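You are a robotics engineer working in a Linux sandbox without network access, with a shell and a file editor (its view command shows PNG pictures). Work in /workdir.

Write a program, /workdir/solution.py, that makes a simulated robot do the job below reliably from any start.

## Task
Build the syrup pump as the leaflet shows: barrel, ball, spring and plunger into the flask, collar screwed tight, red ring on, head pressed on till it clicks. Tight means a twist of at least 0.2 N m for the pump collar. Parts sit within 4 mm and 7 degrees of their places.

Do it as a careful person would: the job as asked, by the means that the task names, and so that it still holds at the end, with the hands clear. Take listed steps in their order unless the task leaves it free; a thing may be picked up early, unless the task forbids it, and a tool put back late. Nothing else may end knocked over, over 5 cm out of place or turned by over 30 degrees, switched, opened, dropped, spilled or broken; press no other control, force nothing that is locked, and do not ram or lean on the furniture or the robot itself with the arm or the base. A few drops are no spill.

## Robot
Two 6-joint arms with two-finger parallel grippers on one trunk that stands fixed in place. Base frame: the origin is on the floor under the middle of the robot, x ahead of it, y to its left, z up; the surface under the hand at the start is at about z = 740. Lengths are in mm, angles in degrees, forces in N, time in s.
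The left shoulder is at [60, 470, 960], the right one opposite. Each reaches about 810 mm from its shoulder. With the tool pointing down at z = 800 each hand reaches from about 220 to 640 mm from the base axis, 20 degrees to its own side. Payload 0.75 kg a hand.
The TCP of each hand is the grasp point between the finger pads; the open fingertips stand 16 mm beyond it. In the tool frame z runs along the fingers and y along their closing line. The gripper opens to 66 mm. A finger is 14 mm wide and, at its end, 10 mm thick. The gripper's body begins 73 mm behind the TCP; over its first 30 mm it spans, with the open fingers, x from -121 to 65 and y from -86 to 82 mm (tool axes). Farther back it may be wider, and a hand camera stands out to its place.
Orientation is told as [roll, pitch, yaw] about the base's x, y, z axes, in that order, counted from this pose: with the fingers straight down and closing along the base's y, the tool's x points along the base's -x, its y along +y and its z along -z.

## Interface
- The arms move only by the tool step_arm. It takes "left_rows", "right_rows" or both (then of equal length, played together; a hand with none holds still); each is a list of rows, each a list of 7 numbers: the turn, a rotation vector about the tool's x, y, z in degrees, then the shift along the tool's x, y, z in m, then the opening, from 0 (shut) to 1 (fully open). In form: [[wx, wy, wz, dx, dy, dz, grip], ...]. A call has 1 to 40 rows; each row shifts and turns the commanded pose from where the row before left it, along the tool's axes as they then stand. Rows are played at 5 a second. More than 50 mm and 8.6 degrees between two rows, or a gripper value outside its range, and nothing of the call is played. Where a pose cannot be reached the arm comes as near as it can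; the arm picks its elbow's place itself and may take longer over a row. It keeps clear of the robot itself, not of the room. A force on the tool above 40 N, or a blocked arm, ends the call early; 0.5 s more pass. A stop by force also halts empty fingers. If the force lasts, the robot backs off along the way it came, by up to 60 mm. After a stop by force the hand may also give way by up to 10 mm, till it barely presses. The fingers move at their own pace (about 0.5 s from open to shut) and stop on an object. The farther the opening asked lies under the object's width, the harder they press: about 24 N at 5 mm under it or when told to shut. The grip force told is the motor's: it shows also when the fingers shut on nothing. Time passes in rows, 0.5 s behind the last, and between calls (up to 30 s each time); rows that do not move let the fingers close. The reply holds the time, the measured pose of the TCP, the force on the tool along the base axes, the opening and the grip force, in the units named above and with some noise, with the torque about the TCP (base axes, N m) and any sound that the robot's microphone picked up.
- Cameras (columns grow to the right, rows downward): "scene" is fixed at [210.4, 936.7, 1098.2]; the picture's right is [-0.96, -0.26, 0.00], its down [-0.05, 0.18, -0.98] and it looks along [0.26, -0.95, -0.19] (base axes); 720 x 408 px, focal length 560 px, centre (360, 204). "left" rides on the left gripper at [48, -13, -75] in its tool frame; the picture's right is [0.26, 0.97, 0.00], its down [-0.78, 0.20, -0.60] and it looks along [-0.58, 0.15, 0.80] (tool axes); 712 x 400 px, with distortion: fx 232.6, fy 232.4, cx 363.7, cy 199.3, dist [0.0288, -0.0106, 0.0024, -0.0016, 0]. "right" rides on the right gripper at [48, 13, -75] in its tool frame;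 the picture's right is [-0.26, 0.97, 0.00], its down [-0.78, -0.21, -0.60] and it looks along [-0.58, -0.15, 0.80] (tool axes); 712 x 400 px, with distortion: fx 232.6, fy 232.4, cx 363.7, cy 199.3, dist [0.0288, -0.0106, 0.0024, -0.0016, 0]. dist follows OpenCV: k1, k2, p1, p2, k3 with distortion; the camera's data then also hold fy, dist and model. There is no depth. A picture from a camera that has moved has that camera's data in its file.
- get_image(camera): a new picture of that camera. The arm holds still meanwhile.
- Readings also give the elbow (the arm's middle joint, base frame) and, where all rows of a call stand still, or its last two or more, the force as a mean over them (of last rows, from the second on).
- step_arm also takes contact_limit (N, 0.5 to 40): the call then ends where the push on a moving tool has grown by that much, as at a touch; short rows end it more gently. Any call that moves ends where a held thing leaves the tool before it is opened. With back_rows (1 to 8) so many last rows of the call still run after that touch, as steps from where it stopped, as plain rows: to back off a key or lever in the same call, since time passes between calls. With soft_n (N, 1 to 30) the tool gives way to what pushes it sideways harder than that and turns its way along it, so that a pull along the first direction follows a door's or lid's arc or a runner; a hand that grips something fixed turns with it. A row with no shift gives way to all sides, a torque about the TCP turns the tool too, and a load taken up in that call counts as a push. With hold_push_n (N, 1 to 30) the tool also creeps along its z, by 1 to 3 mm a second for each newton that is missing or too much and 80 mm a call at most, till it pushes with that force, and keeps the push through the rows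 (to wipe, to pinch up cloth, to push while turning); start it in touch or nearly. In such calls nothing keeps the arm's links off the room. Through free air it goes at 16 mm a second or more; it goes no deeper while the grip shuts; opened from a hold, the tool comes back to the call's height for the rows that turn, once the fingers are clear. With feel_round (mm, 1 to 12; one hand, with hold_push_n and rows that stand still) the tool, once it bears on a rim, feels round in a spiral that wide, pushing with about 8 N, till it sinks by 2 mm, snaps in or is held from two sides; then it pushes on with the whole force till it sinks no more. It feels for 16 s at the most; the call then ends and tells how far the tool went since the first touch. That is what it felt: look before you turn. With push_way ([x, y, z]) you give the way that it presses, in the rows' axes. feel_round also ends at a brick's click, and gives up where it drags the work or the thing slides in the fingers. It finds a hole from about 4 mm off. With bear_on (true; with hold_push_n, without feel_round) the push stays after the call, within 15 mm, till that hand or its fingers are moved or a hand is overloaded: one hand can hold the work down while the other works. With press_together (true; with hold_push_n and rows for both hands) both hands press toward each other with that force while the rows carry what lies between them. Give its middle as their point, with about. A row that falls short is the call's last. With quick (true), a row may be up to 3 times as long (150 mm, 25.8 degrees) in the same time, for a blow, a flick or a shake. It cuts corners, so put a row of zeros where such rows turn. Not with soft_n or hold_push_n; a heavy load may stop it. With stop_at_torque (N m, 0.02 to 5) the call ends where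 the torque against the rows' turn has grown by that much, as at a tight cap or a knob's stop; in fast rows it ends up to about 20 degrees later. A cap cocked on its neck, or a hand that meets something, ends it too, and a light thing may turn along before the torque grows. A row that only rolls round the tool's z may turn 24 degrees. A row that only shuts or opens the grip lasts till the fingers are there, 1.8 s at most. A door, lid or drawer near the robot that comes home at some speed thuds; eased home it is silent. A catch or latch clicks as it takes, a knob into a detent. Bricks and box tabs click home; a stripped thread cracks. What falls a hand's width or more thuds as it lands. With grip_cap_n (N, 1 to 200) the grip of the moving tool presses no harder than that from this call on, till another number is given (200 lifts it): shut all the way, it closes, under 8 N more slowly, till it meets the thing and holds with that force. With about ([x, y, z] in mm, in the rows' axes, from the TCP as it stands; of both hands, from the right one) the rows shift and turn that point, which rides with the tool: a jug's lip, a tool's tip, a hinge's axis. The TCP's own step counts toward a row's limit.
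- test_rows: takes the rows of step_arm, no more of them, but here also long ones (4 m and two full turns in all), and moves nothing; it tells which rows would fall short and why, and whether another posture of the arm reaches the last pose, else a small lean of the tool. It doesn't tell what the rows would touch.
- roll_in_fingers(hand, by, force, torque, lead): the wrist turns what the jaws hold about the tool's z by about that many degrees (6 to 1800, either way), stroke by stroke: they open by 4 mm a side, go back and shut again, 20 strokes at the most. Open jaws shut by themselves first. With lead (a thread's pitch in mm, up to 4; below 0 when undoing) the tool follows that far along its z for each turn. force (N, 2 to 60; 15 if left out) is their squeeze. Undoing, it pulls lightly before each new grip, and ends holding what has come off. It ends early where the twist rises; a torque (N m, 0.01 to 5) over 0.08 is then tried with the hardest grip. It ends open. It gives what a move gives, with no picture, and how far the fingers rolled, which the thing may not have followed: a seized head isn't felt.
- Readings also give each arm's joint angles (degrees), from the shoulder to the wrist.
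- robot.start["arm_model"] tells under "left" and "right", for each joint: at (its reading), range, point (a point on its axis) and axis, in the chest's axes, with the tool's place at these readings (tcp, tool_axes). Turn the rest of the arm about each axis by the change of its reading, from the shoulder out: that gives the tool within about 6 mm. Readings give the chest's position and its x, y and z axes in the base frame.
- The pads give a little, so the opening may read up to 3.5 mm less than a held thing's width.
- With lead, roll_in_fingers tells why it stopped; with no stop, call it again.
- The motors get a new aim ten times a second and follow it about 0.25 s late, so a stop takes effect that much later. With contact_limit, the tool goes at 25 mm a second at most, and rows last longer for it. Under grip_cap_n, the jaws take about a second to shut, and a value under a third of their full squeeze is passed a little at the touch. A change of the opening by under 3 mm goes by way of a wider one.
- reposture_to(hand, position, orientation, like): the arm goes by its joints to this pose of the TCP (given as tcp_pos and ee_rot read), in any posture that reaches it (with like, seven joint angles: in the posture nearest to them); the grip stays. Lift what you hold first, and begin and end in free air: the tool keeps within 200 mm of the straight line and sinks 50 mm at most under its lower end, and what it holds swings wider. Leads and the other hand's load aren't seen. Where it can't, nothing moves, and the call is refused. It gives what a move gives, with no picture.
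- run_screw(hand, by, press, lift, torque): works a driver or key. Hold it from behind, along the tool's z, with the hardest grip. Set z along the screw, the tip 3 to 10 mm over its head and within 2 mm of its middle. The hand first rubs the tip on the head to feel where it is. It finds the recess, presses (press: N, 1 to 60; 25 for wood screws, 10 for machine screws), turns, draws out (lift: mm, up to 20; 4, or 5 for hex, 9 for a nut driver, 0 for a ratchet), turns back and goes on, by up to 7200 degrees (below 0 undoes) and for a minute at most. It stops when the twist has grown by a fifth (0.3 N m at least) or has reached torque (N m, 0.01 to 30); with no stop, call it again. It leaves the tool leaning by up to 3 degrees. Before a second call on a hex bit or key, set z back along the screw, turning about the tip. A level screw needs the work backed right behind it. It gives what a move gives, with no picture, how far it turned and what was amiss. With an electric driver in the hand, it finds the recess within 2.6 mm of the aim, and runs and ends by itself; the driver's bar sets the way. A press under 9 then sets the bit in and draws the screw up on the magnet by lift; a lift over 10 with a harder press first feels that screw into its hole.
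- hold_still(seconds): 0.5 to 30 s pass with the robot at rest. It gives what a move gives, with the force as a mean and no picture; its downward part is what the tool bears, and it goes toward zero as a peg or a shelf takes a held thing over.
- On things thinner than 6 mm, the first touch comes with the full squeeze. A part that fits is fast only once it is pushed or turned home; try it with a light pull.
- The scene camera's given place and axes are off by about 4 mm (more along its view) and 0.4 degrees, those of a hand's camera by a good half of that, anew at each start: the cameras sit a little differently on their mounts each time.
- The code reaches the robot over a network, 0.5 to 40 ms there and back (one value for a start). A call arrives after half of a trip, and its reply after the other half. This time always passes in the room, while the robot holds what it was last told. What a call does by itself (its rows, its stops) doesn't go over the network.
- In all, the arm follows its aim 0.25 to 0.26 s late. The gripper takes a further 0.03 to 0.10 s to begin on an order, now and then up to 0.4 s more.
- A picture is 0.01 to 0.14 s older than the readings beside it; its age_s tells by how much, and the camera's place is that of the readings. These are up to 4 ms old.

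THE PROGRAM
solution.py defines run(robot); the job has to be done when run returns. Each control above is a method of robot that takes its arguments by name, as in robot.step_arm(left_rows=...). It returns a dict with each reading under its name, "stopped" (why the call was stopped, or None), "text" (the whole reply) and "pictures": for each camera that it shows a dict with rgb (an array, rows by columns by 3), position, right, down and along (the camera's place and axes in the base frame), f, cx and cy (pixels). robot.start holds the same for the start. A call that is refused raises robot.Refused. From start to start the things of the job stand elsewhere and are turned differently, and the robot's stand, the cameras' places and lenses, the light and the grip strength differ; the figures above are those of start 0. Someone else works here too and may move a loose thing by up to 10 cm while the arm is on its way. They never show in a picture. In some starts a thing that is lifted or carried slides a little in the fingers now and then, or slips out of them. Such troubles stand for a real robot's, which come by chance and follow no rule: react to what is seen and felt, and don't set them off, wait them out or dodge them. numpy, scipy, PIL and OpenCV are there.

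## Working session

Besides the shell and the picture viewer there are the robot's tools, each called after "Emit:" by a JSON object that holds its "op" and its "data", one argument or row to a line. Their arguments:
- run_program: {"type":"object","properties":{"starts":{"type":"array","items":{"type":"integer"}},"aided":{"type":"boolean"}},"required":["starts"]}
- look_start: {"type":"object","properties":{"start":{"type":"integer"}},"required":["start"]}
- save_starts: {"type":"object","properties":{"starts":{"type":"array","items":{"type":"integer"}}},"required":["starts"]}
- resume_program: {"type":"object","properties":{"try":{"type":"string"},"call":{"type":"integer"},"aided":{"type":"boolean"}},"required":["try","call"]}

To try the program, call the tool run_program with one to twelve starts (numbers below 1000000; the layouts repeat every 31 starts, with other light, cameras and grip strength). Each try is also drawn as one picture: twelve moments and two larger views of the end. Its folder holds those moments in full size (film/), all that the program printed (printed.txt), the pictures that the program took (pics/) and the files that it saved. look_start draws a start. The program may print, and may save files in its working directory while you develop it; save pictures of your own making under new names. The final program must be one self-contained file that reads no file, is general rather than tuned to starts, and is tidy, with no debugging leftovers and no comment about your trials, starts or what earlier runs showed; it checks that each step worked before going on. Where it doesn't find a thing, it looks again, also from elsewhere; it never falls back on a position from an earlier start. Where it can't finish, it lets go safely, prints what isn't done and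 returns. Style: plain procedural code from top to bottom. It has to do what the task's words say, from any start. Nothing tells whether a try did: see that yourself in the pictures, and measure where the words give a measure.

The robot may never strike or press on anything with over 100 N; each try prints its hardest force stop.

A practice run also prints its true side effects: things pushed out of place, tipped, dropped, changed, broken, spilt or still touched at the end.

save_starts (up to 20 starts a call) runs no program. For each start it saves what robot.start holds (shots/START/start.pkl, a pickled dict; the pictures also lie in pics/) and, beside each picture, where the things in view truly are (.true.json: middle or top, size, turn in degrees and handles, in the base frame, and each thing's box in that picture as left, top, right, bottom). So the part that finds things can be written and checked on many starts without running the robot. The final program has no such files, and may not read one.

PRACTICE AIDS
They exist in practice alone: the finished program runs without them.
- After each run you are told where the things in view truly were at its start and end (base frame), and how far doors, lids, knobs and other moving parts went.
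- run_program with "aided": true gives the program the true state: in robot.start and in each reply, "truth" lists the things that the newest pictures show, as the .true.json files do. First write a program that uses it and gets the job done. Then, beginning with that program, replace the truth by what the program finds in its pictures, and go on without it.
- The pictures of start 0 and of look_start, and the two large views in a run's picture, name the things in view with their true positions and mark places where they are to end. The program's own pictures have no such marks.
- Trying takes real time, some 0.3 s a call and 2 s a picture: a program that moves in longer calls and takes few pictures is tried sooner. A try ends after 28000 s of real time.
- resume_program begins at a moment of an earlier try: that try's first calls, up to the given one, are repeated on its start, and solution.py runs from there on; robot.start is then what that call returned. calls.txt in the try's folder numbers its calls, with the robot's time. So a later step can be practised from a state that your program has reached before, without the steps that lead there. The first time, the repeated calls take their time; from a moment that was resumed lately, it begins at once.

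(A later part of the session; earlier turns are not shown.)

```bash
cd /workdir && cat src/50_room.py src/55_travel.py src/60_grasp.py
```

```text
# ---------------------------------------------------------------- keeping clear of things

HOLDERS = ((105, 5, 13, 8), (105, -75, 8, 45), (20, 40, 4.5, 11), (-100, 5, 4.5, 11), (-100, -75, 6.5, 12))
LEAFLET_HALF_WIDTH, LEAFLET_DEPTH, LEAFLET_HEIGHT = 210.0, 193.0, 265.0
STAND_FRONT, STAND_TOP = 190.0, 850.0


def box_points(low, high, spacing):
    lines = [np.linspace(a, b, int((b - a) / spacing) + 2) for a, b in zip(low, high)]
    grid = np.stack(np.meshgrid(*lines), -1).reshape(-1, 3)
    return grid[((grid == low) | (grid == high)).any(1)]


def finger_points():
    points = []
    for z in (17, 13, 8, 2, -5, -13, -22, -31, -40, -50, -62, -73):
        low = np.interp(z, [-60, 17], [-29, -1.5])
        high = np.interp(z, [-73, -58, -43, -38, 17], [20, 28, 28, 20, 9])
        inner, outer = np.interp(z, [-60, 17], [7, 0]), np.interp(z, [-40, 17], [27.5, 4])
        points += [(x, y, z) for x in np.linspace(low, high, 3 if z > 0 else 4) for y in (inner, outer)]
    return np.array(points)


FINGER_POINTS = finger_points()
BODY_POINTS = np.vstack([box_points((-29, -80, -106), (24, 80, -74), 18), box_points((-116, -30, -130), (-70, 30, -92), 20),
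                         box_points((-28, -28, -215), (28, 28, -120), 28)])
CAMERA_POINTS = box_points((42, -23, -93), (63, -4, -73), 11)


def board_pose():
    return np.r_[STATE["board"][:2], BOARD_Z], about_z(STATE["board"][2])


def past_board_edge(points):
    place, axes = board_pose()
    return (abs(((points - place) @ axes)[..., :2]) - BOARD_HALF).max(-1)


def floor_under(point):
    return BOARD_Z if past_board_edge(point) < 0 else TABLE_Z


def holders():
    return [rod(*carry(board_pose(), [(x, y, 0), (x, y, height)]), radius) for x, y, radius, height in HOLDERS]


def standing_solids(but=()):
    return holders() + [solid for name, pose in STATE["things"].items() if name not in but
                        for solid in solids_of(name, pose)]


def leaflet_distance(points):
    place, axes = STATE["leaflet"]
    x, y, z = ((points - place) @ axes).T
    front = (z * LEAFLET_DEPTH - x * LEAFLET_HEIGHT) / np.hypot(LEAFLET_DEPTH, LEAFLET_HEIGHT)
    return np.max([front, abs(y) - LEAFLET_HALF_WIDTH, z - LEAFLET_HEIGHT, x - LEAFLET_DEPTH], 0)


def floor_distance(points):
    return np.minimum(points[:, 2] - TABLE_Z, np.maximum(points[:, 2] - BOARD_Z, past_board_edge(points)))


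def gap_to(solids, points, radii=0.0, enough=30.0):
    """The least distance from balls round these points to the solids, as far as it is under enough."""
    radii = np.broadcast_to(radii, len(points))
    for solid in solids:
        profile, (place, axes) = solid
        middle = profile[:, 1].max() / 2
        near = np.linalg.norm(points - place - middle * axes[:, 2], axis=1) - radii \
            < np.hypot(profile[:, 0].max(), middle) + enough
        if near.any():
            enough = min(enough, (distance_to(solid, points[near]) - radii[near]).min())
    return enough


def arm_points(hand, q, width):
    """Balls that cover the arm, the fingers' first, with their radii."""
    elbow, wrist, axes, _ = links(hand, q + joint_error(hand, q))
    fingers = np.vstack([on_finger(FINGER_POINTS, width, side) for side in (-1, 1)])
    body = np.vstack([BODY_POINTS, CAMERA_POINTS * [1, SIDE[hand], 1]])
    points = np.vstack([carry((wrist + WRIST_TO_TCP * axes[:, 2], axes), np.vstack([fingers, body])),
                        np.linspace(wrist, elbow, 9)])
    return points, np.repeat([0.0, 3.0, 40.0], [len(fingers), len(body), 9])


def arm_gaps(hand, q, width, solids, load=None):
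    """How far the arm, with the points of its load, is from the things, and how far from the table."""
    points, radii = arm_points(hand, q, width)
    if load is not None:
        points, radii = np.vstack([points, carry(true_pose(hand, q), load)]), np.r_[radii, np.zeros(len(load))]
    stand = np.maximum(points[:, 0] - STAND_FRONT, points[:, 2] - STAND_TOP)
    room = (np.minimum(leaflet_distance(points) - 8, stand) - radii).min()
    return gap_to(solids, points, radii, min(room, 30.0)), (floor_distance(points) - radii).min()


def reachable(hand, pose, margin=0.0):
    """The readings for this pose, or None where the arm can't take it."""
    q = joints_for(hand, *pose)
    return q if joint_margin(q) > margin else None


def load_of(hand):
    """Points, in the tool's axes, on what the hand holds."""
    arm = STATE[hand]
    return surface_points(solids_of(arm["holds"], arm["in_hand"]), 12) if arm["holds"] else None


def is_clear(hand, path, width, solids, load=None, things=6.0, table=4.0):
    for q in path:
        if joint_margin(q) < -3:
            return False
        to_things, to_table = arm_gaps(hand, q, width, solids, load)
        if to_things < things or to_table < table:
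            return False
    return True


def plan_way(hand, start, goal, width, solids, load):
    """The stops of a move by the joints that keeps clear of everything, or None."""
    def leg(a, b, ends):
        path = np.array(joint_path(hand, a, b, 14))
        places = np.array([forward(hand, q)[0] for q in path])
        from_ends = np.min([np.linalg.norm(places - forward(hand, q)[0], axis=1) + gap / 0.3 for q, gap in ends], 0)
        return all(is_clear(hand, [q], width, solids, load, margin, margin)
                   for q, margin in zip(path, np.minimum(0.3 * from_ends, 22)))

    ends = [(q, min(*arm_gaps(hand, q, width, solids, load), 12) - 4) for q in (start, goal)]
    raised = np.array([0, -1, 0, 0, 0, 0])
    drawn_in = np.array([0, -1, 0.7, 0, 0, 0])
    lifts = [k * way for way in (raised, drawn_in) for k in (6, 13, 22, 34)]
    outs, backs = ([q] + [q + lift for lift in lifts if leg(q, q + lift, ends)] for q in (start, goal))
    for i, j in sorted(np.ndindex(len(outs), len(backs)),
                       key=lambda pair: abs(outs[pair[0]] - start).sum() + abs(backs[pair[1]] - goal).sum()):
        if leg(outs[i], backs[j], ends):
            return [outs[i]] * (i > 0) + [backs[j]] + [goal] * (j > 0)
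    return None


def travel(hand, goal):
    """Takes the arm through free air to these readings."""
    arm = STATE[hand]
    if arm.get("lost"):
        renew_command(hand)
    stops = plan_way(hand, arm["q"], goal, arm["width"], standing_solids(), load_of(hand))
    if stops is None:
        raise Trouble(f"the {hand} arm finds no clear way")
    legs = zip([arm["q"]] + stops, stops)
    stopped = follow(hand, [q for a, b in legs for q in joint_path(hand, a, b, 25 if arm["holds"] else 35)])
    if not stopped and abs(arm["q"] - goal).max() > 3:
        lose_command(hand)
        stopped = "it fell short"
    if stopped:
        raise Trouble(f"the {hand} arm was stopped on its way: {stopped}")


# ---------------------------------------------------------------- choosing grips

# Where on its axis a part is taken, and how wide it is there.
GRIP = {"barrel": (102, 23.5), "ball": (6, 12), "spring": (22, 15.2), "plunger": (60, 10), "collar": (10, 43),
        "ring": (6.5, 22), "head": (22, 32)}
HOVER = 35.0


def opening_for(name):
    return min(GRIP[name][1] + 16, FULL_OPEN)


def tool_for(pose, in_hand):
    """The tool's pose that gives the held part this pose."""
    axes = pose[1] @ in_hand[1].T
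    return pose[0] - axes @ in_hand[0], axes


def lean_of(in_hand):
    """The angle from the fingers to the held part's axis: 0 as when taken from straight above,
    more than 0 with the camera on the upper side."""
    axis = in_hand[1][:, 2]
    return np.degrees(np.arctan2(axis[0], -axis[2]))


def grip_options(hand, name, pose):
    """Tool poses within reach that would pinch the part across its axis, each with its cost."""
    axis = pose[1][:, 2]
    centre = carry(pose, (0, 0, GRIP[name][0]))
    level = unit(np.cross(UP, axis) + 1e-6 * heading(bearing(centre - shoulder(hand)) + 90))
    options = []
    for around in range(0, 360, 10):
        across = turn(around * axis) @ level
        if abs(across[2]) > 0.55:
            continue
        down = unit(across[2] * across - UP)
        for tilt in range(-55, 56, 5):
            along = turn(tilt * across) @ down
            axes = np.column_stack([np.cross(across, along), across, along])
            place = centre - axes @ [3, 0, 9]
            tips = carry((place, axes), [(x, y, 17) for x in (-1, 9) for y in (-0.5 * opening_for(name), 0.5 * opening_for(name))])
            short = max(2.0 - floor_distance(tips).min(), 0) / -along[2]
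            q = reachable(hand, (place - short * along, axes)) if short < 5.5 else None
            if q is not None:
                cost = abs(tilt) / 10 + 8 * abs(across[2]) + short / 3 + max(12 - joint_margin(q), 0) / 6 + abs(q[5]) / 150
                options.append((cost, (place - short * along, axes)))
    return options


def grip_gap(hand, name, pose, tool):
    """The room that a grip leaves to other things; below zero if it can't be done."""
    others = standing_solids(but=(name,))
    gaps = []
    for lift, width in ((0, opening_for(name)), (0, GRIP[name][1]), (12, opening_for(name)), (HOVER, FULL_OPEN)):
        q = reachable(hand, moved(tool, lift * UP), -1)
        if q is None:
            return -1
        to_things, to_table = arm_gaps(hand, q, width, others)
        points, radii = arm_points(hand, q, width)
        to_part = gap_to(solids_of(name, pose)[0 if width > GRIP[name][1] else 1:], points, radii)
        body_to_table = (floor_distance(points) - radii)[2 * len(FINGER_POINTS):].min()
        if to_table < 1 or to_part < 3 or to_things < 2.5 or body_to_table < 3:
            return -1
        gaps.append(min(to_things, 2 * body_to_table))
    return min(gaps)


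def best_grip(name, pose, hands, extra_cost, limit=250):
    """The best (hand, tool pose) to take the part. extra_cost(hand, in_hand) is None for a useless grip."""
    options = []
    for hand in hands:
        for cost, tool in grip_options(hand, name, pose):
            extra = extra_cost(hand, relative(tool, pose))
            if extra is not None:
                options.append((cost + extra, hand, tool))
    best, best_cost = None, np.inf
    for cost, hand, tool in sorted(options, key=lambda option: option[0])[:limit]:
        if cost >= best_cost:
            break
        gap = grip_gap(hand, name, pose, tool)
        if gap > 0 and cost + max(14 - gap, 0) / 2.5 < best_cost:
            best, best_cost = (hand, tool), cost + max(14 - gap, 0) / 2.5
    return best
```

```bash
cd /workdir && cat exp/lib.py; cat build.sh dev_wrap.py devlib.py py
```

```text
PARK = [18, -12, 112, 0, 81, 18]
SURVEY = {"left": [[70, -3, 121, -42, 52, 99], [55, 32, 59, 8, 95, 40], [63, 36, 50, 0, 80, 60], [54, 45, 39, -15, 71, 28], [42, 3, 110, 43, 49, -58], [2, 6, 107, 46, 63, -73], [22, -2, 105, 8, 71, -84], [40, 5, 106, -27, 45, -24]],
"right": [[60, -25, 134, -40, 62, 18], [36, 16, 91, 17, 52, 76], [57, 33, 63, -24, 82, 91], [57, 51, 31, -25, 78, 61], [46, 41, 37, 3, 98, 7], [42, 29, 67, -16, 106, -69], [25, 6, 109, 52, 41, -45], [22, 4, 107, 31, 39, -20]]}
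import pickle as _pk, os as _os
def x_axes(az,tilt): return about_z(az)@about_y(180-tilt)
def x_survey(robot):
    begin(robot)
    first={h:make_view(h,robot.start['pictures'][h]) for h in HANDS}; V=[]
    for h in HANDS:
        move_joints(h,PARK); renew_command(h)
    for h in HANDS:
        set_grip(h,0)
        for k,q in enumerate(SURVEY[h]):
            move_joints(h,q); V.append(look(h))
        for w in(30,66):
            set_grip(h,w); V.append(look(h))
        calibrate_mount(h,[first[h]]+V[-2:])
        move_joints(h,PARK)
    for v in V: v['pose']=camera_pose(v['hand'],v['q'])
    print('cal',calibrate_joints(V),STATE['board'])
    STATE['tb']=truth('board'); STATE['T']={}
    for e in robot.log:
        for t in e['rep'].get('truth') or []: STATE['T'][t['name'].split()[-1]]=t
    return V
def x_save(name):
    _pk.dump({k:v for k,v in STATE.items() if k not in('robot','reply')},open(f'/workdir/tmp/state_{name}.pkl','wb')); print('saved',name,'at call',STATE['robot'].n)
def x_resume(robot,name):
    STATE.clear(); STATE.update(_pk.load(open(f'/workdir/tmp/state_{name}.pkl','rb'))); STATE['robot']=robot
    if 'left_tcp_pos' in robot.start: take_reply(robot.start)
def x_truth(name):
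    t=truth(name)
    if t: STATE['T'][name]=t
    return STATE['T'][name]
def where(name):
    b=STATE['tb']; c=np.array(x_truth(name)['centre'],float); B=STATE['board']
    return np.r_[B[:2],0]+about_z(B[2]-wrap(b['yaw']+90))@(c-[*b['centre'][:2],0])
def x_ok(h,p,R):
    q=joints_for(h,p,R); return joint_margin(q)>0 and np.linalg.norm(true_pose(h,q)[0]-p)<1 and q[2]>JOINT_LOW[2]
def x_go(h,p,R,high=960):
    p0,R0=tool_pose(h)
    def up(p,R):
        q=joints_for(h,p,R)
        while true_pose(h,q)[0][2]<high: q=q-[0,1,0,0,0,0]
        return q
    move_joints(h,up(p0,R0)); move_joints(h,up(p,R)); return move_joints(h,joints_for(h,p,R),20)
def x_settle(h,p,R,tol=.8,n=8):
    goal=joints_for(h,p,R); a=STATE[h]
    for k in range(n):
        e=tool_pose(h)[0]-p
        if np.hypot(*e[:2])<tol and abs(e[2])<2*tol: break
        play(h,[a['command']+(goal-a['q'])*.8])
    return tool_pose(h)[0]-p
def x_pose(t,B=None,b=None):
    name=t['name'].split()[-1]; c=np.array(t['centre'],float); d=0
    if b is not None:
        d=B[2]-wrap(b['yaw']+90); c=np.r_[B[:2],0]+about_z(d)@(c-[*b['centre'][:2],0])
    if name=='leaflet': return np.r_[c[:2],740]-96.5*heading(t['yaw']+90+d),about_z(t['yaw']+90+d)
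    R=about_z(t['yaw']-90+d)@about_y(t['tilt'] if name!='ball' else 0)
    return c-R@[19.5*(name=='head'),0,HEIGHT[name]/2],R
def x_true(name): return x_pose(x_truth(name),STATE['board'],STATE['tb'])
def x_world():
    STATE['things']={n:x_true(n) for n in SHAPES if n in STATE['T']}; STATE['leaflet']=x_true('leaflet')
def x_note(tag,v,solids): NOTES.append((tag,STATE['robot'].n,v['pose'],solids))
def x_fit(name,views,pose,upright=True):
    sp=[4,4,2]+([.4,.4] if upright else [3,3])+[5 if name=='head' or not upright else .01]
    x,sc,C=fit_pose(views,lambda x:solids_of(name,nudged(pose,x,HEIGHT[name]/2)),sp,(8,5,3,2,1.5,1.5),blockers=standing_solids(but=(name,)))
    P=nudged(pose,x,HEIGHT[name]/2); print(' fit',name,x,'%.2f'%sc,np.sqrt(np.diag(C))[:3]); x_note(name,views[-1],solids_of(name,P)); return P
def x_inhand(h):
    a=STATE[h]; name=a['holds']; v=look(h); w=dict(v,pose=camera_in_tool(h)); w['white']=whitened(v); P=a['in_hand']
    x,sc,C=fit_pose([w],lambda x:solids_of(name,nudged(P,x,GRIP[name][0])),[1.5,.7,1.5,1,3,1],(8,5,3,2,1.5,1.5),looseness=.1)
    a['in_hand']=nudged(P,x,GRIP[name][0]); print(' inhand',name,x,'%.2f'%sc,np.sqrt(np.diag(C)),'grip pt',carry(a['in_hand'],(0,0,GRIP[name][0])),'lean %.1f'%lean_of(a['in_hand'])); x_note('held',w,solids_of(name,a['in_hand'])); return v
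def x_take(name,hands,extra=lambda h,i:0):
    x_world(); P=STATE['things'][name]; h,tool=best_grip(name,P,hands,extra); a=STATE[h]; set_grip(h,66)
    q=joints_for(h,*moved(tool,70*UP)); V=[]
    for d in(-70*np.sign(q[5]),70*np.sign(q[5]),0):
        if is_clear(h,[q+[0,0,0,0,0,d]],66,standing_solids()): travel(h,q+[0,0,0,0,0,d]); V.append(look(h)); break
    travel(h,joints_for(h,*moved(tool,HOVER*UP))); V.append(look(h))
    if np.linalg.norm(x_true(name)[0]-P[0])>8: print(' moved!'); return x_take(name,hands,extra)
    P2=x_fit(name,V,x_true(name),abs(P[1][2,2])>.99); tool=chain(P2,relative(P,tool)); STATE['things'][name]=P2
    set_grip(h,opening_for(name)); move_straight(h,moved(tool,8*UP),6); settle(h,moved(tool,8*UP),level=1.2,height=3); move_straight(h,tool,2); print(' settle',settle(h,tool,level=1.2))
    T=tool_pose(h); w=set_grip(h,0); print(' width',w,STATE['reply'][h+'_gripper_force'],tool_pose(h)[0]-T[0])
    a['holds']=name; I=relative(T,STATE['things'].pop(name)); c=carry(I,(0,0,GRIP[name][0])); a['in_hand']=moved(I,[0,-c[1],0])
    move_straight(h,moved(tool,HOVER*UP),5); x_inhand(h); print(' truth',truth(name),a['width']); return h
def x_mate_tool(h,P,lifts,prefer=0):
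    a=STATE[h]; best=None
    for yaw in range(0,360,10):
        tool=tool_for((P[0],P[1]@about_z(yaw)),a['in_hand']); Q=[reachable(h,moved(tool,l*UP),3) for l in lifts]
        if any(q is None for q in Q) or not is_clear(h,Q,a['width']+14,standing_solids(),None,2): continue
        c=abs(Q[0][5]-prefer)/100+abs(Q[0][3])/100+max(25-min(joint_margin(q) for q in Q),0)/10
        if best is None or c<best[0]: best=(c,yaw)
    return P[0],P[1]@about_z(best[1])
def x_held_solids(h):
    a=STATE[h]; return solids_of(a['holds'],chain(tool_pose(h),a['in_hand'])) if a['holds'] else []
def x_mouth(h,views):
    B=STATE['things']['barrel']; top=turned((9,125),(16,135),(16,138),(10.4,138),(9,136.5))[0]
    x,sc,C=fit_pose(views,lambda x:[(top,moved(B,x))],[4,4,2],(8,5,3,2,1.5,1.5),blockers=x_held_solids(h)+solids_of('flask',STATE['things']['flask']),looseness=.1)
    print(' mouth',x,'%.2f'%sc,np.sqrt(np.diag(C)))
    for n in STATE['stack']: STATE['things'][n]=moved(STATE['things'][n],x)
    x_note('mouth',views[-1],[(top,STATE['things']['barrel'])]+x_held_solids(h)); return carry(STATE['things']['barrel'],(0,0,138))
def x_world():
    keep={n:STATE['things'][n] for n in STATE.get('stack',[])}
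    STATE['things']={n:x_true(n) for n in SHAPES if n in STATE['T']}; STATE['leaflet']=x_true('leaflet'); STATE['things'].update(keep)
def x_t(name):
    t=truth(name); return (name,t['centre'],t['tilt'],t['yaw']) if t else None
def x_peeks(h,tool,solids,blockers):
    a=STATE[h]; lens=STATE['lens']; opts=[]
    for lift in(0,20):
      for az in range(0,360,30):
        T=moved(tool,38*heading(az)+lift*UP); q=reachable(h,T,1)
        if q is None or not is_clear(h,[q],a['width'],standing_solids(),load_of(h),5): continue
        v={'hand':h,'rgb':np.zeros((400,712,3)),'width':a['width'],'lens':lens,'pose':camera_pose(h,q)}
        held=solids_of(a['holds'],chain(T,a['in_hand'])) if a['holds'] else []
        n=len(edges_seen(v,solids,blockers+held)[0])/len(np.vstack([solid_edges(s,v['pose'][0],2.5*max(np.linalg.norm(v['pose'][0]-solids[0][1][0]),80)/lens['f'])[0] for s in solids]))
        opts.append((n,T,unit(v['pose'][0]-solids[0][1][0])))
    best=max(((min(p[0],r[0])+.3*(p[0]+r[0])+angle_between(p[2],r[2])/60,p,r) for p in opts for r in opts),key=lambda o:o[0])
    print(' peeks %.2f %.2f %.0f'%(best[1][0],best[2][0],angle_between(best[1][2],best[2][2])),best[1][1][0]-tool[0],best[2][1][0]-tool[0])
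    V=[]
    for o in best[1:]: move_straight(h,o[1],10); V.append(look(h))
    return V
TOP=turned((9,72),(11,72),(11,135),(16,135),(16,138),(10.4,138),(9,136.5))[0]
def x_mouth(h,views):
    B=STATE['things']['barrel']; a=STATE[h]
    held=[s for v in views for s in (solids_of(a['holds'],chain(true_pose(h,v['q']),a['in_hand'])) if a['holds'] else [])]
    x,sc,C=fit_pose(views,lambda x:[(TOP,moved(B,x))],[4,4,2],(8,5,3,2,1.5,1.5),blockers=held+solids_of('flask',STATE['things']['flask'])+(solids_of('plunger',STATE['things']['plunger']) if 'plunger' in STATE['stack'] else []),looseness=.1)
    print(' mouth',x,'%.2f'%sc,np.sqrt(np.diag(C)))
    for n in STATE['stack']: STATE['things'][n]=moved(STATE['things'][n],x)
    for v in views: x_note('mouth',v,[(TOP,STATE['things']['barrel'])])
    return carry(STATE['things']['barrel'],(0,0,138))
def x_stem(h,views):
    P=STATE['things']['plunger']; a=STATE[h]
    held=[s for v in views for s in (solids_of(a['holds'],chain(true_pose(h,v['q']),a['in_hand'])) if a['holds'] else [])]
    others=[s for n in STATE['stack'] if n!='plunger' for s in solids_of(n,STATE['things'][n])]
    x,sc,C=fit_pose(views,lambda x:solids_of('plunger',nudged(P,np.r_[x,0],0)),[.5,.5,1.5,3,3],(8,5,3,2,1.5,1.5),blockers=held+others,looseness=.1)
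    P=STATE['things']['plunger']=nudged(P,np.r_[x,0],0); t=carry(P,(0,0,74))
    print(' stem',x,'%.2f'%sc,np.sqrt(np.diag(C)),'top-mouth',t-carry(STATE['things']['barrel'],(0,0,138)))
    for v in views: x_note('stem',v,solids_of('plunger',P))
    return t
def x_text(): return ' | '.join(l for l in STATE['reply']['text'].split('\n') if not l.startswith(('left_','right_','chest','time','left joints','right joints')))
SOFT=np.array([.6,.25,.25,1,1,2])
def x_bear(h,q,F):
    sag,drag=sag_and_drag(h,q); tau=-F*joint_levers(h,q,(0,0,10))[2]*.0573
    return q-sag+SOFT*tau+drag*np.sign(tau)*[0,1,1,0,0,0]*min(F/4,1)
def x_collar(h,views):
    C=STATE['things']['collar']; a=STATE[h]
    held=[s for v in views for s in (solids_of(a['holds'],chain(true_pose(h,v['q']),a['in_hand'])) if a['holds'] else [])]
    x,sc,Cv=fit_pose(views,lambda x:solids_of('collar',moved(C,x)),[5,5,2],(12,8,5,3,2,1.5,1.5),blockers=held+[s for n in STATE['stack'] if n!='collar' for s in solids_of(n,STATE['things'][n])],looseness=.1)
    print(' collar',x,'%.2f'%sc,np.sqrt(np.diag(Cv)))
    for n in STATE['stack']: STATE['things'][n]=moved(STATE['things'][n],x)
    for v in views: x_note('collar',v,solids_of('collar',STATE['things']['collar']))
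    return carry(STATE['things']['barrel'],(0,0,138))
def x_onto_stem(name,hole,R=None):
    h='left'; a=STATE[h]; top=carry(STATE['things']['barrel'],(0,0,138))
    if R is None: R=x_mate_tool(h,(top+[0,0,10],np.eye(3)),(20,40,60))[1]
    def tool(p): return tool_for((p,R),a['in_hand'])
    travel(h,joints_for(h,*tool(top+[0,0,68]))); print(' q',a['q']); x_inhand(h)
    V=x_peeks(h,tool(top+[0,0,68]),solids_of('plunger',STATE['things']['plunger']),[s for n in STATE['stack'] if n!='plunger' for s in solids_of(n,STATE['things'][n])])
    top=x_collar(h,V); tip=x_stem(h,V); pt=a['in_hand'][0]
    move_straight(h,tool(tip+[0,0,14]),6); move_straight(h,tool(tip+[0,0,4]),3); print(' settle',settle(h,tool(tip+[0,0,4]),pt,level=.7))
    x_note('over',look(h),x_held_solids(h)); move_straight(h,tool(tip-[0,0,hole]),1.5); print(' on',tip-[0,0,hole]-carry(tool_pose(h),pt),STATE['reply']['left_ft_force'],x_t('plunger'),x_t(name))
    x_note('on',look(h),x_held_solids(h)); return tool,top,tip
#!/bin/bash
# build.sh [extra files...] : development build
cat src/*.py "$@" dev_wrap.py > solution.py
python3 -m py_compile solution.py

# ---- development only
import pickle as _pickle, traceback as _tb, time as _time
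class _Rec:
    def __init__(s,r): s.r=r; s.start=r.start; s.Refused=r.Refused; s.log=[]; s.n=0; s._put('start',{},r.start)
    def _put(s,name,kw,rep):
        d={k:v for k,v in rep.items() if k!='pictures'}; d['pictures']={c:{k:v for k,v in p.items() if k!='rgb'} for c,p in (rep.get('pictures') or {}).items()}
        s.log.append(dict(n=s.n,name=name,kw=kw,rep=d,cal={h:{k:np.copy(v) for k,v in STATE[h].items() if k in('offsets','flex','mount','command','q','width')} for h in HANDS if h in STATE}))
    def __getattr__(s,name):
        def f(**kw):
            s.n+=1; rep=getattr(s.r,name)(**kw); s._put(name,kw,rep); return rep
        return f
NOTES=[]
def truth(name):
    for e in STATE['robot'].log[::-1]:
        for t in e['rep'].get('truth') or []:
            if name==t['name'].split()[-1]: return t
_run=run
def run(robot):
    np.set_printoptions(precision=2,suppress=True,linewidth=200)
    r=_Rec(robot); t=_time.time()
    try: _run(r)
    except Exception: print(_tb.format_exc())
    finally:
        _pickle.dump(dict(log=r.log,notes=NOTES),open('log.pkl','wb'))
import glob, pickle, os, sys
for _f in sorted(glob.glob('/workdir/src/*.py')): exec(compile(open(_f).read(),_f,'exec'))
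np.set_printoptions(precision=2,suppress=True,linewidth=200)
def load(run):
    d=pickle.load(open(f'/workdir/runs/{run}/log.pkl','rb'))
    fs=sorted((int(os.path.basename(f).split('_')[0]),f) for f in glob.glob(f'/workdir/runs/{run}/pics/*.png')); first=fs[0][0] if len(fs)==sum(len(e['rep']['pictures']) for e in d['log']) and d['log'][0]['rep']['pictures'] else -1
    it=iter([f for n,f in fs if n!=first])
    for e in d['log']:
        e['files']={h:(f'/workdir/runs/{run}/pics/{first:03d}_{h}.png' if e['n']==0 else next(it)) for h in e['rep']['pictures']}
    return d['log'],d['notes']
def getpic(run,e,h):
    p=dict(e['rep']['pictures'][h]); p['rgb']=cv2.imread(e['files'][h])[...,::-1].copy(); return p
def reset():
    STATE.clear()
    for h in HANDS: STATE[h]={"offsets": np.zeros(6), "flex": np.zeros(6), "mount": np.zeros(6), "grip": 66.0}
def views_of(run,only=None,cal=False):
    L,_=load(run); reset(); out=[]
    for e in L:
        if 'left_tcp_pos' in e['rep']: take_reply(e['rep'])
        for h in e['rep']['pictures']:
            if h in HANDS and (only is None or e['n'] in only):
                if cal and e['cal']:
                    for g in HANDS: STATE[g].update({k:e['cal'][g][k] for k in('offsets','flex','mount')})
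                v=make_view(h,getpic(run,e,h)); v['n']=e['n']; out.append(v)
    return out
def truths(run):
    T={}
    for e in load(run)[0]:
        for t in e['rep'].get('truth') or []: T[t['name'].split()[-1]]=t
    return T
def show(ims,cols,path='/workdir/tmp/a.png',gamma=.75):
    ims=[np.dstack([i]*3) if i.ndim==2 else i for i in ims]; H=max(i.shape[0] for i in ims); W=max(i.shape[1] for i in ims)
    ims=[np.pad(i,((0,H-i.shape[0]),(0,W-i.shape[1]),(0,0))) for i in ims]
    while len(ims)%cols: ims.append(np.zeros_like(ims[0]))
    a=np.vstack([np.hstack(ims[k:k+cols]) for k in range(0,len(ims),cols)])
    cv2.imwrite(path,(255*(np.clip(a,0,255)/255.)**gamma).astype(np.uint8)[...,::-1])
def calibrated(run):
    V=views_of(run,only=range(50))
    for h in HANDS: calibrate_mount(h,[v for v in V if v['hand']==h and v['width']>20])
    V=V[2:]
    for v in V: v['pose']=camera_pose(v['hand'],v['q'])
    m=calibrate_joints(V); return V,m
def overlay(v,solids,size=None,zoom=None,blockers=(),centre=None,out=400,text=''):
    pts,_=edges_seen(v,solids,blockers); allp=project(v,surface_points(solids,8))
    u=np.round((allp.min(0)+allp.max(0))/2 if centre is None else project(v,centre)); s=int(size or min(np.ptp(allp,axis=0).max()*1.2+14,400)); z=out/s
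    im=cv2.warpAffine(whitened(v)*200,np.array([[z,0,out/2-z*u[0]],[0,z,out/2-z*u[1]]]),(out,out),flags=cv2.INTER_CUBIC)
    for q in project(v,pts): cv2.circle(im,tuple(np.round(((q-u)*z+out/2)*8).astype(int).tolist()),6,(0,255,0),-1,shift=3)
    im=im[::-1,::-1].copy(); cv2.putText(im,f"{v.get('n','')} {text}",(3,14),0,.5,(255,255,0),1); return im
#!/bin/bash
rm -f /workdir/tmp/a.png
cd /workdir; OMP_NUM_THREADS=1 OPENBLAS_NUM_THREADS=1 PYTHONPATH=$PYTHONPATH:/workdir exec python3 "$@"
```

```bash
cd /workdir && for f in e4 e5 e6 e10 e12; do echo "--- $f"; cat exp/$f.py; done; echo; cat tmp/lay.py; cat tmp/lay.txt | head -80
```

```text
--- e4
def run(robot):
    x_resume(robot,'s13'); h='left'; a=STATE[h]
    for g in HANDS: STATE[g]['holds']=None
    x_take('barrel',['left']); a=STATE[h]
    F=STATE['things']['flask']; top=carry(F,(0,0,150))
    P=x_mate_tool(h,(top-[0,0,88],np.eye(3)),(0,30,60,100)); tool=tool_for(P,a['in_hand']); print(joints_for(h,*tool))
    travel(h,joints_for(h,*moved(tool,100*UP))); v=x_inhand(h)
    F=STATE['things']['flask']=x_fit('flask',[v],F); top=carry(F,(0,0,150)); P=(top-[0,0,88],P[1]); tool=tool_for(P,a['in_hand'])
    move_straight(h,moved(tool,35*UP),6); v=x_inhand(h)
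    F=STATE['things']['flask']=x_fit('flask',[v],F); top=carry(F,(0,0,150)); P=(top-[0,0,88],P[1]); tool=tool_for(P,a['in_hand'])
    pt=carry(a['in_hand'],(0,0,68)); print(settle(h,moved(tool,30*UP),pt)); move_straight(h,tool,2); print('left',carry(tool,pt)-carry(tool_pose(h),pt),STATE['reply']['left_ft_force']); x_inhand(h); print(truth('barrel'),truth('flask'))
    set_grip(h,40); look(h); print(truth('barrel'),STATE['reply']['text'][-300:]); a['holds']=None
    set_grip(h,66); move_straight(h,moved(tool,50*UP)); STATE['things']['barrel']=(top-[0,0,135],np.eye(3))
    for az in(-60,30):
        travel(h,joints_for(h,top+[0,0,30],x_axes(az,0))); v=look(h); x_note('barrel',v,solids_of('barrel',STATE['things']['barrel']))
    x_save('s13b')
--- e5
def x_into_bore(name,depth):
    h='left'; a=STATE[h]; x_take(name,[h])
    top=carry(STATE['things']['barrel'],(0,0,138))
    P=x_mate_tool(h,(top-[0,0,depth],np.eye(3)),(0,depth,depth+45)); R=P[1]
    def tool(z): return tool_for((top+[0,0,z],R),a['in_hand'])
    travel(h,joints_for(h,*tool(45))); print(' q',a['q']); v=x_inhand(h); top=x_mouth(h,[v])
    move_straight(h,tool(14),6); v2=x_inhand(h); top=x_mouth(h,[v2]); top=x_mouth(h,[v,v2])
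    pt=a['in_hand'][0]; move_straight(h,tool(max(3,-depth)),2); print(' settle',settle(h,tool(max(3,-depth)),pt,level=.6))
    look(h); x_note('over',look(h),x_held_solids(h))
    if depth>0:
        move_straight(h,tool(-6),1.5); print(' in',top+[0,0,-6]-carry(tool_pose(h),pt),STATE['reply']['left_ft_force'])
        move_straight(h,tool(-depth),2); print(' in',top+[0,0,-depth]-carry(tool_pose(h),pt),STATE['reply']['left_ft_force'])
    v=look(h); x_note('in',v,x_held_solids(h)); print(x_t(name))
    STATE['things'][name]=chain(tool_pose(h),a['in_hand']); STATE['stack'].append(name); T=tool_pose(h)
    set_grip(h,GRIP[name][1]+10); a['holds']=None; print([l for l in STATE['reply']['text'].split('\n') if 'sound' in l or 'heard' in l])
    set_grip(h,50); move_straight(h,moved(T,30*UP),5); v=look(h); print(x_t(name),x_t('barrel'),x_t('flask'))
    x_note('after',v,solids_of('barrel',STATE['things']['barrel']))
def run(robot):
    x_resume(robot,'s13b'); h='left'; a=STATE[h]; STATE['stack']=['flask','barrel']
    x_mouth(h,[look(h)])
    x_into_bore('ball',-4); x_into_bore('spring',10); x_save('s13c'); x_into_bore('plunger',28); x_save('s13d')
--- e6
def run(robot):
    x_resume(robot,'s13d'); h='left'; a=STATE[h]
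    top=carry(STATE['things']['barrel'],(0,0,138)); STATE['things']['plunger']=(top-[0,0,24],np.eye(3)); STATE['things'].pop('ball');STATE['things'].pop('spring'); STATE['stack']=['flask','barrel','plunger']
    STATE['T'].pop('ball'); STATE['T'].pop('spring')
    set_grip(h,66); V=[]
    for az in(-80,10):
        travel(h,joints_for(h,top+[0,0,75]-25*heading(az+180),x_axes(az,0))); V.append(look(h))
    STATE['lens']=V[0]['lens']; x_mouth(h,V); x_stem(h,V)
    x_take('collar',[h]); top=carry(STATE['things']['barrel'],(0,0,138))
    P=x_mate_tool(h,(top-[0,0,10],np.eye(3)),(0,30,70)); R=P[1]
    def tool(p): return tool_for((p,R),a['in_hand'])
    travel(h,joints_for(h,*tool(top+[0,0,65]))); print(' q',a['q']); x_inhand(h)
    V=x_peeks(h,tool(top+[0,0,65]),solids_of('plunger',STATE['things']['plunger']),solids_of('barrel',STATE['things']['barrel'])+solids_of('flask',STATE['things']['flask']))
    top=x_mouth(h,V); tip=x_stem(h,V)
    pt=carry(a['in_hand'],(0,0,17)); move_straight(h,tool(tip+[0,0,12]),6); move_straight(h,tool(tip-[0,0,13]),3); print(' settle',settle(h,tool(tip-[0,0,13]),pt,level=.5))
    x_note('over',look(h),x_held_solids(h)); move_straight(h,tool(tip-[0,0,25]),1.5); print(' on',tip-[0,0,8]-carry(tool_pose(h),pt),STATE['reply']['left_ft_force'],x_t('plunger'))
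    x_note('on',look(h),x_held_solids(h)); pt=a['in_hand'][0]
    move_straight(h,tool(top+[0,0,4]),3); print(' settle',settle(h,tool(top+[0,0,4]),pt,level=.5)); move_straight(h,tool(top-[0,0,10]),1.5); print(' down',top-[0,0,10]-carry(tool_pose(h),pt),STATE['reply']['left_ft_force'],x_text())
    x_note('down',look(h),x_held_solids(h)); print(x_t('collar'),x_t('flask'))
    STATE['things']['collar']=chain(tool_pose(h),a['in_hand']); STATE['stack'].append('collar'); T=tool_pose(h)
    set_grip(h,66); a['holds']=None; print(x_text()); move_straight(h,moved(T,30*UP),5); v=look(h); x_note('after',v,solids_of('collar',STATE['things']['collar'])); print(x_t('collar'),x_t('plunger'),x_t('flask'))
    x_save('s13e')
--- e10
SOFT=np.array([.6,.25,.25,1,1,2])
def x_row(h,t=''):
    r=STATE['reply']; a=STATE[h]
    print(t,'lag',a['q']-a['command'],'T',r[h+'_torque'][2],'F',r[h+'_ft_force'],'p',tool_pose(h)[0],*x_t('collar')[1:],*x_t('flask')[1:],x_text())
def run(robot):
    x_resume(robot,'s13e'); h='left'; a=STATE[h]
    top=carry(STATE['things']['barrel'],(0,0,138)); C=STATE['things']['collar']=(top+[-.7,.35,-9.2],np.eye(3)); lose_command(h); renew_command(h)
    az0=bearing(top-shoulder(h)); z=23
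    def bear(q,F):
        sag,drag=sag_and_drag(h,q); tau=-F*joint_levers(h,q,(0,0,10))[2]*.0573
        return q-sag+SOFT*tau+drag*np.sign(tau)*[0,1,1,0,0,0]*min(F/4,1)
    def roll(to,**o):
        c=a['command']; n=int(abs(to-c[5])/8)+1
        return play(h,[np.r_[c[:5],c[5]+(to-c[5])*(k+1)/n] for k in range(n)],**o)
    for stroke in range(3):
        tool=(C[0]+[0,0,z-2.4*stroke],x_axes(az0+150,0)); q=joints_for(h,*tool)
        move_joints(h,joints_for(h,*moved(tool,8*UP))); move_straight(h,tool,2); x_row(h,'open'); set_grip(h,0); x_row(h,'shut'); q=a['q'].copy()
        for F in((5,10,15) if stroke!=1 else (8,)): play(h,[bear(q,F)]*2); x_row(h,'F%d'%F)
        for to in (range(50,-151,-100) if stroke<2 else [100,60,30,*range(10,-120,-10)]):
            roll(to); x_row(h,str(to))
            if abs(wrap(truth('flask')['yaw']-98))>40 or STATE['reply']['left_torque'][2]>.6: break
        play(h,[bear(a['q'],0)]*2); set_grip(h,60); x_row(h,'let go')
    x_save('s13f')
--- e12
def run(robot):
    x_resume(robot,'s13f'); h='left'; a=STATE[h]; lose_command(h); set_grip(h,66)
    top=carry(STATE['things']['barrel'],(0,0,138)); STATE['things']['collar']=(top-[0,0,17],np.eye(3))
    T=tool_pose(h); move_straight(h,moved(T,75*UP),5); x_collar(h,[look(h)])
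    x_take('ring',[h]); tool,top,tip=x_onto_stem('ring',8)
    move_straight(h,tool(top+[0,0,7]),3); print(' down',top+[0,0,7]-carry(tool_pose(h),a['in_hand'][0]),STATE['reply']['left_ft_force'],x_t('ring'))
    set_grip(h,40); a['holds']=None; STATE['things']['ring']=(top+[0,0,3],np.eye(3)); STATE['stack'].append('ring'); print(x_text())
    move_straight(h,moved(tool_pose(h),65*UP),6); x_note('after',look(h),solids_of('ring',STATE['things']['ring'])); print(x_t('ring'))
    travel(h,np.array(PARK,float))
    g='right'; x_take('head',[g],lambda h,i:abs(lean_of(i))/10); b=STATE[g]
    spot=np.array([330,20,748.]); best=None
    for yaw in range(0,360,15):
        P=(spot,about_z(yaw)); tool=tool_for(P,b['in_hand']); Q=[reachable(g,moved(tool,l*UP),3) for l in(0,35)]
        if any(q is None for q in Q) or not is_clear(g,Q,48,standing_solids(),load_of(g),5,-5): continue
        c=abs(Q[0][5])/100+abs(Q[0][3])/100
        if best is None or c<best[0]: best=(c,P,tool)
    _,P,tool=best; travel(g,joints_for(g,*moved(tool,35*UP))); x_inhand(g); tool=tool_for(P,b['in_hand'])
    move_straight(g,moved(tool,8*UP),5); move_straight(g,moved(tool,-2*UP),1.5); print(' put',tool_pose(g)[0]-tool[0],STATE['reply']['right_ft_force'],x_t('head'))
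    set_grip(g,48); b['holds']=None; STATE['things']['head']=P; move_straight(g,moved(tool,35*UP),4); print(x_t('head')); travel(g,np.array(PARK,float)); x_save('s13g')
    x_take('head',[h],lambda h,i:abs(lean_of(i))/10); tool,top,tip=x_onto_stem('head',6); x_save('s13h')
    q=a['q'].copy()
    for F in(3,6,9,12,15,18,21,24,28):
        play(h,[x_bear(h,a['q'],F)]*2); print(F,carry(tool_pose(h),a['in_hand'][0])-tip,STATE['reply']['left_ft_force'],x_t('head')[1:],x_t('plunger'),x_text())
        if 'click' in x_text(): break
    look(h); play(h,[x_bear(h,a['q'],0)]*2); set_grip(h,60); move_straight(h,moved(tool_pose(h),45*UP),6); look(h); print(x_t('head'),x_t('plunger'),x_t('ring'))

from devlib import *
import json,time
exec(open('exp/lib.py').read())
def layout(st):
    T={}
    for f in glob.glob(f'shots/{st}/pics/*.true.json'):
        for t in json.load(open(f))['things']: T[t['name'].split()[-1]]=t
    reset(); b=T['board']; STATE['board']=np.array([*b['centre'][:2],wrap(b['yaw']+90)],float)
    STATE['things']={n:x_pose(T[n]) for n in SHAPES if n in T}
    STATE['leaflet']=x_pose(T['leaflet']) if 'leaflet' in T else (np.array([660,300,740.]),np.eye(3))
    return T
if __name__=='__main__':
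  for st in range(31):
    T=layout(st); s=''; t=time.time()
    for n in GRIP:
        if n not in T: s+=' '*17; continue
        P=STATE['things'][n]; s+=' '+n[:3]
        for h in HANDS:
            g=best_grip(n,P,[h],lambda h,i:0)
            s+='   -  ' if g is None else ' %2d/%-2d'%(angle_between(g[1][1][:,2],-UP),min(grip_gap(h,n,P,g[1]),9))
    print('%2d'%st,s,'%.0fs'%(time.time()-t))
 0  bar 20/9    -   bal  0/9   0/9  spr 54/9   0/9  plu 39/9  34/9  col 34/9   0/9  rin  0/9  24/9  hea   -     -   2s
 1  bar 35/3   9/3  bal   -    0/9  spr   -    0/9  plu   -    0/9  col  9/9  34/9  rin  0/9   0/9  hea   -    0/9  2s
 2  bar 15/9   0/9  bal   -    0/9  spr  9/9   9/9  plu 29/9   4/9  col   -    0/9  rin 19/9    -   hea  0/9  34/9  2s
 3  bar 45/9    -   bal   -    0/9  spr 24/9   0/9  plu 54/9  19/9  col  4/9  14/9  rin 24/9    -   hea 39/9  54/9  2s
 4  bar   -    0/9                   spr   -     -   plu 44/9   0/9  col   -    8/9  rin  0/9   0/9  hea 44/9   0/9  2s
 5  bar 25/4   5/4  bal  0/9   0/9  spr   -    0/9  plu 44/9   9/9  col   -    0/9  rin  0/9    -   hea   -    0/9  2s
 6  bar   -     -   bal  4/6   0/3  spr   -    0/9  plu 44/9   9/9  col 39/9   0/9  rin  6/9    -   hea   -    0/9  4s
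 7  bar   -   22/3  bal  9/9   0/9  spr   -   20/9  plu 29/9  19/9  col 24/9    -   rin  0/9    -   hea  0/9   9/9  3s
 8  bar   -    0/9  bal 14/9   0/9  spr 14/9   0/9  plu 34/9  19/9  col   -    0/9  rin  0/9  24/9  hea 14/9  49/7  2s
 9  bar   -     -   bal   -    0/9  spr   -    0/9  plu   -    4/9  col 49/9   4/9  rin  4/8  19/9  hea   -   24/9  3s
10  bar 20/7   9/9  bal  9/9   0/9  spr   -   10/9  plu 34/9  19/9  col   -    3/9  rin  0/9    -   hea  9/9    -   2s
11  bar 14/9  31/9                   spr  9/9   0/9  plu   -    0/9  col 19/9   4/9  rin  0/9  24/9  hea   -   14/9  2s
12  bar 14/9   0/9  bal 24/9   0/9  spr 24/9   0/9  plu 29/9  14/9  col   -    5/9  rin  0/9    -   hea  0/9   4/9  2s
13  bar  0/9    -   bal 24/9   0/9  spr 19/9   9/9  plu 34/9   0/9  col 29/9   0/9  rin  0/3    -   hea   -    0/9  3s
14  bar   -   14/9  bal 14/9   0/9  spr   -    0/9  plu 34/9  19/9  col  0/9    -   rin  0/9  14/9  hea   -    0/9  2s
15  bar 10/9    -   bal  0/9  14/9  spr 29/9   0/9  plu 34/9  19/9  col 49/7   0/9  rin  0/9    -   hea   -   39/9  2s
16  bar   -    5/9  bal 14/9   0/9  spr 49/9   0/9  plu   -    0/9  col   -    0/9  rin  4/9   0/9                   2s
17  bar   -    0/9  bal  0/9   0/9  spr   -    0/9  plu 34/9  19/9  col  0/9    -   rin  0/9    -   hea 34/5  14/9  2s
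18  bar 20/9  20/9  bal   -    0/9  spr 34/9   0/9  plu 44/9   9/9  col 34/8   0/9  rin  4/9    -   hea   -    0/9  2s
19  bar 40/9  10/9  bal   -    0/9  spr   -    0/9  plu   -    0/9  col  0/9   0/9  rin  0/4  14/7  hea   -    0/9  2s
20  bar   -    9/2  bal   -    0/9  spr   -    0/9  plu   -    0/9  col   -   24/6  rin  0/9    -   hea 39/9  19/9  2s
21  bar   -    0/9  bal   -    0/9  spr   -    0/9  plu   -    0/9  col   -   19/9  rin  9/9   0/9  hea 14/9  19/9  2s
22  bar   -     -   bal   -    0/9  spr   -    9/9  plu 49/9   0/9  col   -    0/9  rin  0/9   0/9  hea   -   44/9  2s
23  bar   -     -   bal   -    0/9  spr 34/9   4/9  plu 44/9   4/9  col 24/9  34/9  rin  0/9    -   hea   -    0/2  3s
24  bar   -     -   bal 19/9   0/9  spr 19/9  29/9  plu 19/9   9/9  col   -    0/9  rin  0/9    -   hea  9/9   0/9  3s
25  bar   -   10/9  bal  0/9   0/9  spr 14/9   0/9  plu 44/9  29/9  col   -    0/9  rin  0/9  24/9  hea  9/9    -   2s
26  bar   -    0/9  bal   -    9/9  spr 34/9   0/9  plu 44/9   0/9  col  0/9  19/9  rin  0/9   0/9  hea   -    0/9  2s
27  bar  9/9  45/9  bal   -    0/9  spr   -    5/9  plu   -    0/9  col   -    9/9  rin  0/9  24/9  hea  0/9  29/9  2s
28  bar   -    0/9  bal 14/9   0/9  spr   -    0/9  plu 44/9   0/9  col  0/9  49/9  rin  0/9   4/9  hea  4/9   0/9  2s
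29  bar 31/9  35/9  bal   -   14/2  spr 29/9   0/9  plu   -   19/9  col   -    0/9  rin  4/9  14/9  hea  0/9    -   4s
30  bar 41/2    -   bal   -    4/9  spr   -    0/9  plu   -   34/9  col 24/9  24/9  rin   -     -   hea   -    0/9  4s
```

```bash
cd /workdir && cat tmp/notes.py tmp/calls.py tmp/t3.py; ls runs; ls shots | head -40; ls shots/0 shots/0/pics; cat shots/0/pics/000_right.true.json | head -60; df -h . | tail -1
```

```text
from devlib import *
run=sys.argv[1]; L,N=load(run); N=[n for n in N if len(sys.argv)<5 or n[0] in sys.argv[4].split(',')]
V={v['n']:v for v in views_of(run,only=[n[1] for n in N],cal=True)}; ims=[]
for tag,n,pose,solids in N:
    v=V[n]; w=dict(v,pose=pose); w['white']=whitened(v); ims.append(overlay(w,solids,out=int(sys.argv[2]),text=tag))
show(ims,int(sys.argv[3]),gamma=.7)
from devlib import *
run=sys.argv[1]; L,N=load(run); a=int(sys.argv[2]) if len(sys.argv)>2 else 0; b=int(sys.argv[3]) if len(sys.argv)>3 else 10**6; nm=sys.argv[4].split(',') if len(sys.argv)>4 else []
for e in L:
    r=e['rep']
    if not a<=e['n']<=b or 'left_tcp_pos' not in r: continue
    h='right' if 'right_rows' in e['kw'] or e['kw'].get('hand')=='right' or e['kw'].get('camera')=='right' else 'left'
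    txt=' | '.join(l for l in r['text'].split('\n') if not l.startswith(('left_','right_','chest','time','left joints','right joints')))[:200]
    T={t['name'].split()[-1]:t for t in r.get('truth') or []}
    print(e['n'],e['name'][:6],h[0],len(e['kw'].get(h+'_rows',[])),'t%.0f'%r['time'],np.array(r[h+'_tcp_pos']),np.delete(r[h+'_joint angles'],2),'w',r[h+'_grip_width'],'F',r[h+'_ft_force'],[(n,T[n]['centre'],T[n]['tilt']) for n in nm if n in T] or '',txt if e['name']!='get_image' else '')
from devlib import *
exec(open('tmp/lay.py').read().split("if __name__")[0])
ims=[]
for st in range(31):
    T=layout(st); f=T['flask']; print(st,f['centre'][:2],f['yaw'],'leaf',T.get('leaflet',{}).get('yaw'),'board',T['board']['yaw'],[(n,T[n]['tilt']) for n in T if T[n]['tilt'] not in(0,86) and n!='ball'])
def draw(st,name,size=150,z=1.6):
    T=layout(st); c=carry(STATE['things'][name],(0,0,HEIGHT[name]/2)); im=np.full((int(2*size*z),)*2+(3,),230,np.uint8)
    def px(p): return np.round(np.c_[size-(p[:,1]-c[1]),size-(p[:,0]-c[0])]*z).astype(np.int32)
    cv2.fillConvexPoly(im,px(carry(board_pose(),[(160,135,0),(160,-135,0),(-160,-135,0),(-160,135,0)])),(170,190,220))
    cv2.fillConvexPoly(im,px(carry(STATE['leaflet'],[(0,210,0),(193,210,0),(193,-210,0),(0,-210,0)])),(250,250,150))
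    for n,S in [('h',holders())]+[(n,solids_of(n,p)) for n,p in STATE['things'].items()]:
        for u in px(surface_points(S,2)): cv2.circle(im,tuple(u.tolist()),1,(255,0,0) if n==name else (90,90,200) if n=='h' else (0,0,0),-1)
    cv2.putText(im,'%d %s %s L%d R%d'%(st,name,np.round(c),*[np.linalg.norm((c-shoulder(h))[:2]) for h in HANDS]),(3,14),0,.45,(0,90,0),1); return im
show([draw(*a) for a in[(0,'head'),(4,'spring'),(6,'barrel'),(9,'barrel'),(22,'barrel'),(23,'barrel'),(24,'barrel'),(30,'ring'),(30,'barrel'),(29,'ball'),(20,'barrel'),(25,'head')]],4,gamma=1)
002_start1
004_start0
005_start15
005_start8
006_start0
006_start3
006_start5
006_start7
007_start0
007_start1
007_start2
007_start3
008_start26
008_start28
009_start13
010_start13
011_start13
012_start13
013_start13
014_start13
015_start13
016_start13
017_start13
018_start13
019_start13
020_start13
021_start13
022_start13
0
1
10
11
12
13
14
15
16
17
18
19
2
20
21
22
23
24
25
26
27
28
29
3
30
4
5
6
7
8
9
shots/0:
pics
start.pkl

shots/0/pics:
000_left.json
000_left.png
000_left.true.json
000_right.json
000_right.png
000_right.true.json
000_scene.json
000_scene.png
000_scene.true.json
{"time_s": 0.0, "things": [{"name": "syrup flask", "centre": [575.0, 216.0, 815.0], "size": [95.0, 95.0, 150.0], "yaw": -19.0, "tilt": 0, "foot_top_z": [740.0, 890.0], "box": [598, 136, 624, 141]}, {"name": "pump barrel", "centre": [454.0, 215.0, 752.0], "size": [32.0, 32.0, 138.0], "yaw": 60.0, "tilt": 86, "foot_top_z": [729.0, 775.0], "box": [572, 22, 692, 140]}, {"name": "valve ball", "centre": [343.0, 29.0, 754.0], "size": [12.0, 12.0, 12.0], "yaw": -52.0, "tilt": 0, "foot_top_z": [748.0, 760.0], "box": [472, 23, 485, 37]}, {"name": "pump spring", "centre": [406.0, -182.0, 755.0], "size": [16.0, 15.0, 30.0], "yaw": -76.0, "tilt":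 0, "foot_top_z": [740.0, 770.0], "box": [312, 121, 326, 139]}, {"name": "pump plunger", "centre": [570.0, -10.0, 785.0], "size": [17.0, 17.0, 74.0], "yaw": -88.0, "tilt": 0, "foot_top_z": [748.0, 822.0], "box": [442, 190, 462, 223]}, {"name": "portion ring", "centre": [386.0, 94.0, 754.0], "size": [22.0, 22.0, 13.0], "yaw": 46.0, "tilt": 0, "foot_top_z": [748.0, 761.0], "box": [523, 44, 550, 69]}, {"name": "pump collar", "centre": [443.0, -111.0, 758.0], "size": [43.0, 43.0, 20.0], "yaw": -59.0, "tilt": 0, "foot_top_z": [748.0, 768.0], "box": [359, 126, 390, 159]}, {"name": "pump head", "centre": [573.0, -118.0, 762.0], "size": [32.0, 71.0, 29.0], "yaw": -59.0, "tilt": 0, "foot_top_z": [748.0, 777.0], "box": [372, 196, 402, 225]}, {"name": "pump parts board", "centre": [466.0, -19.0, 766.0], "size": [270.0, 320.0, 53.0], "yaw": -88.0, "tilt": 0, "foot_top_z": [740.0, 793.0], "box": [309, -10, 563, 226]}]}/dev/vda        252G  2.3G   79G   3% /
```

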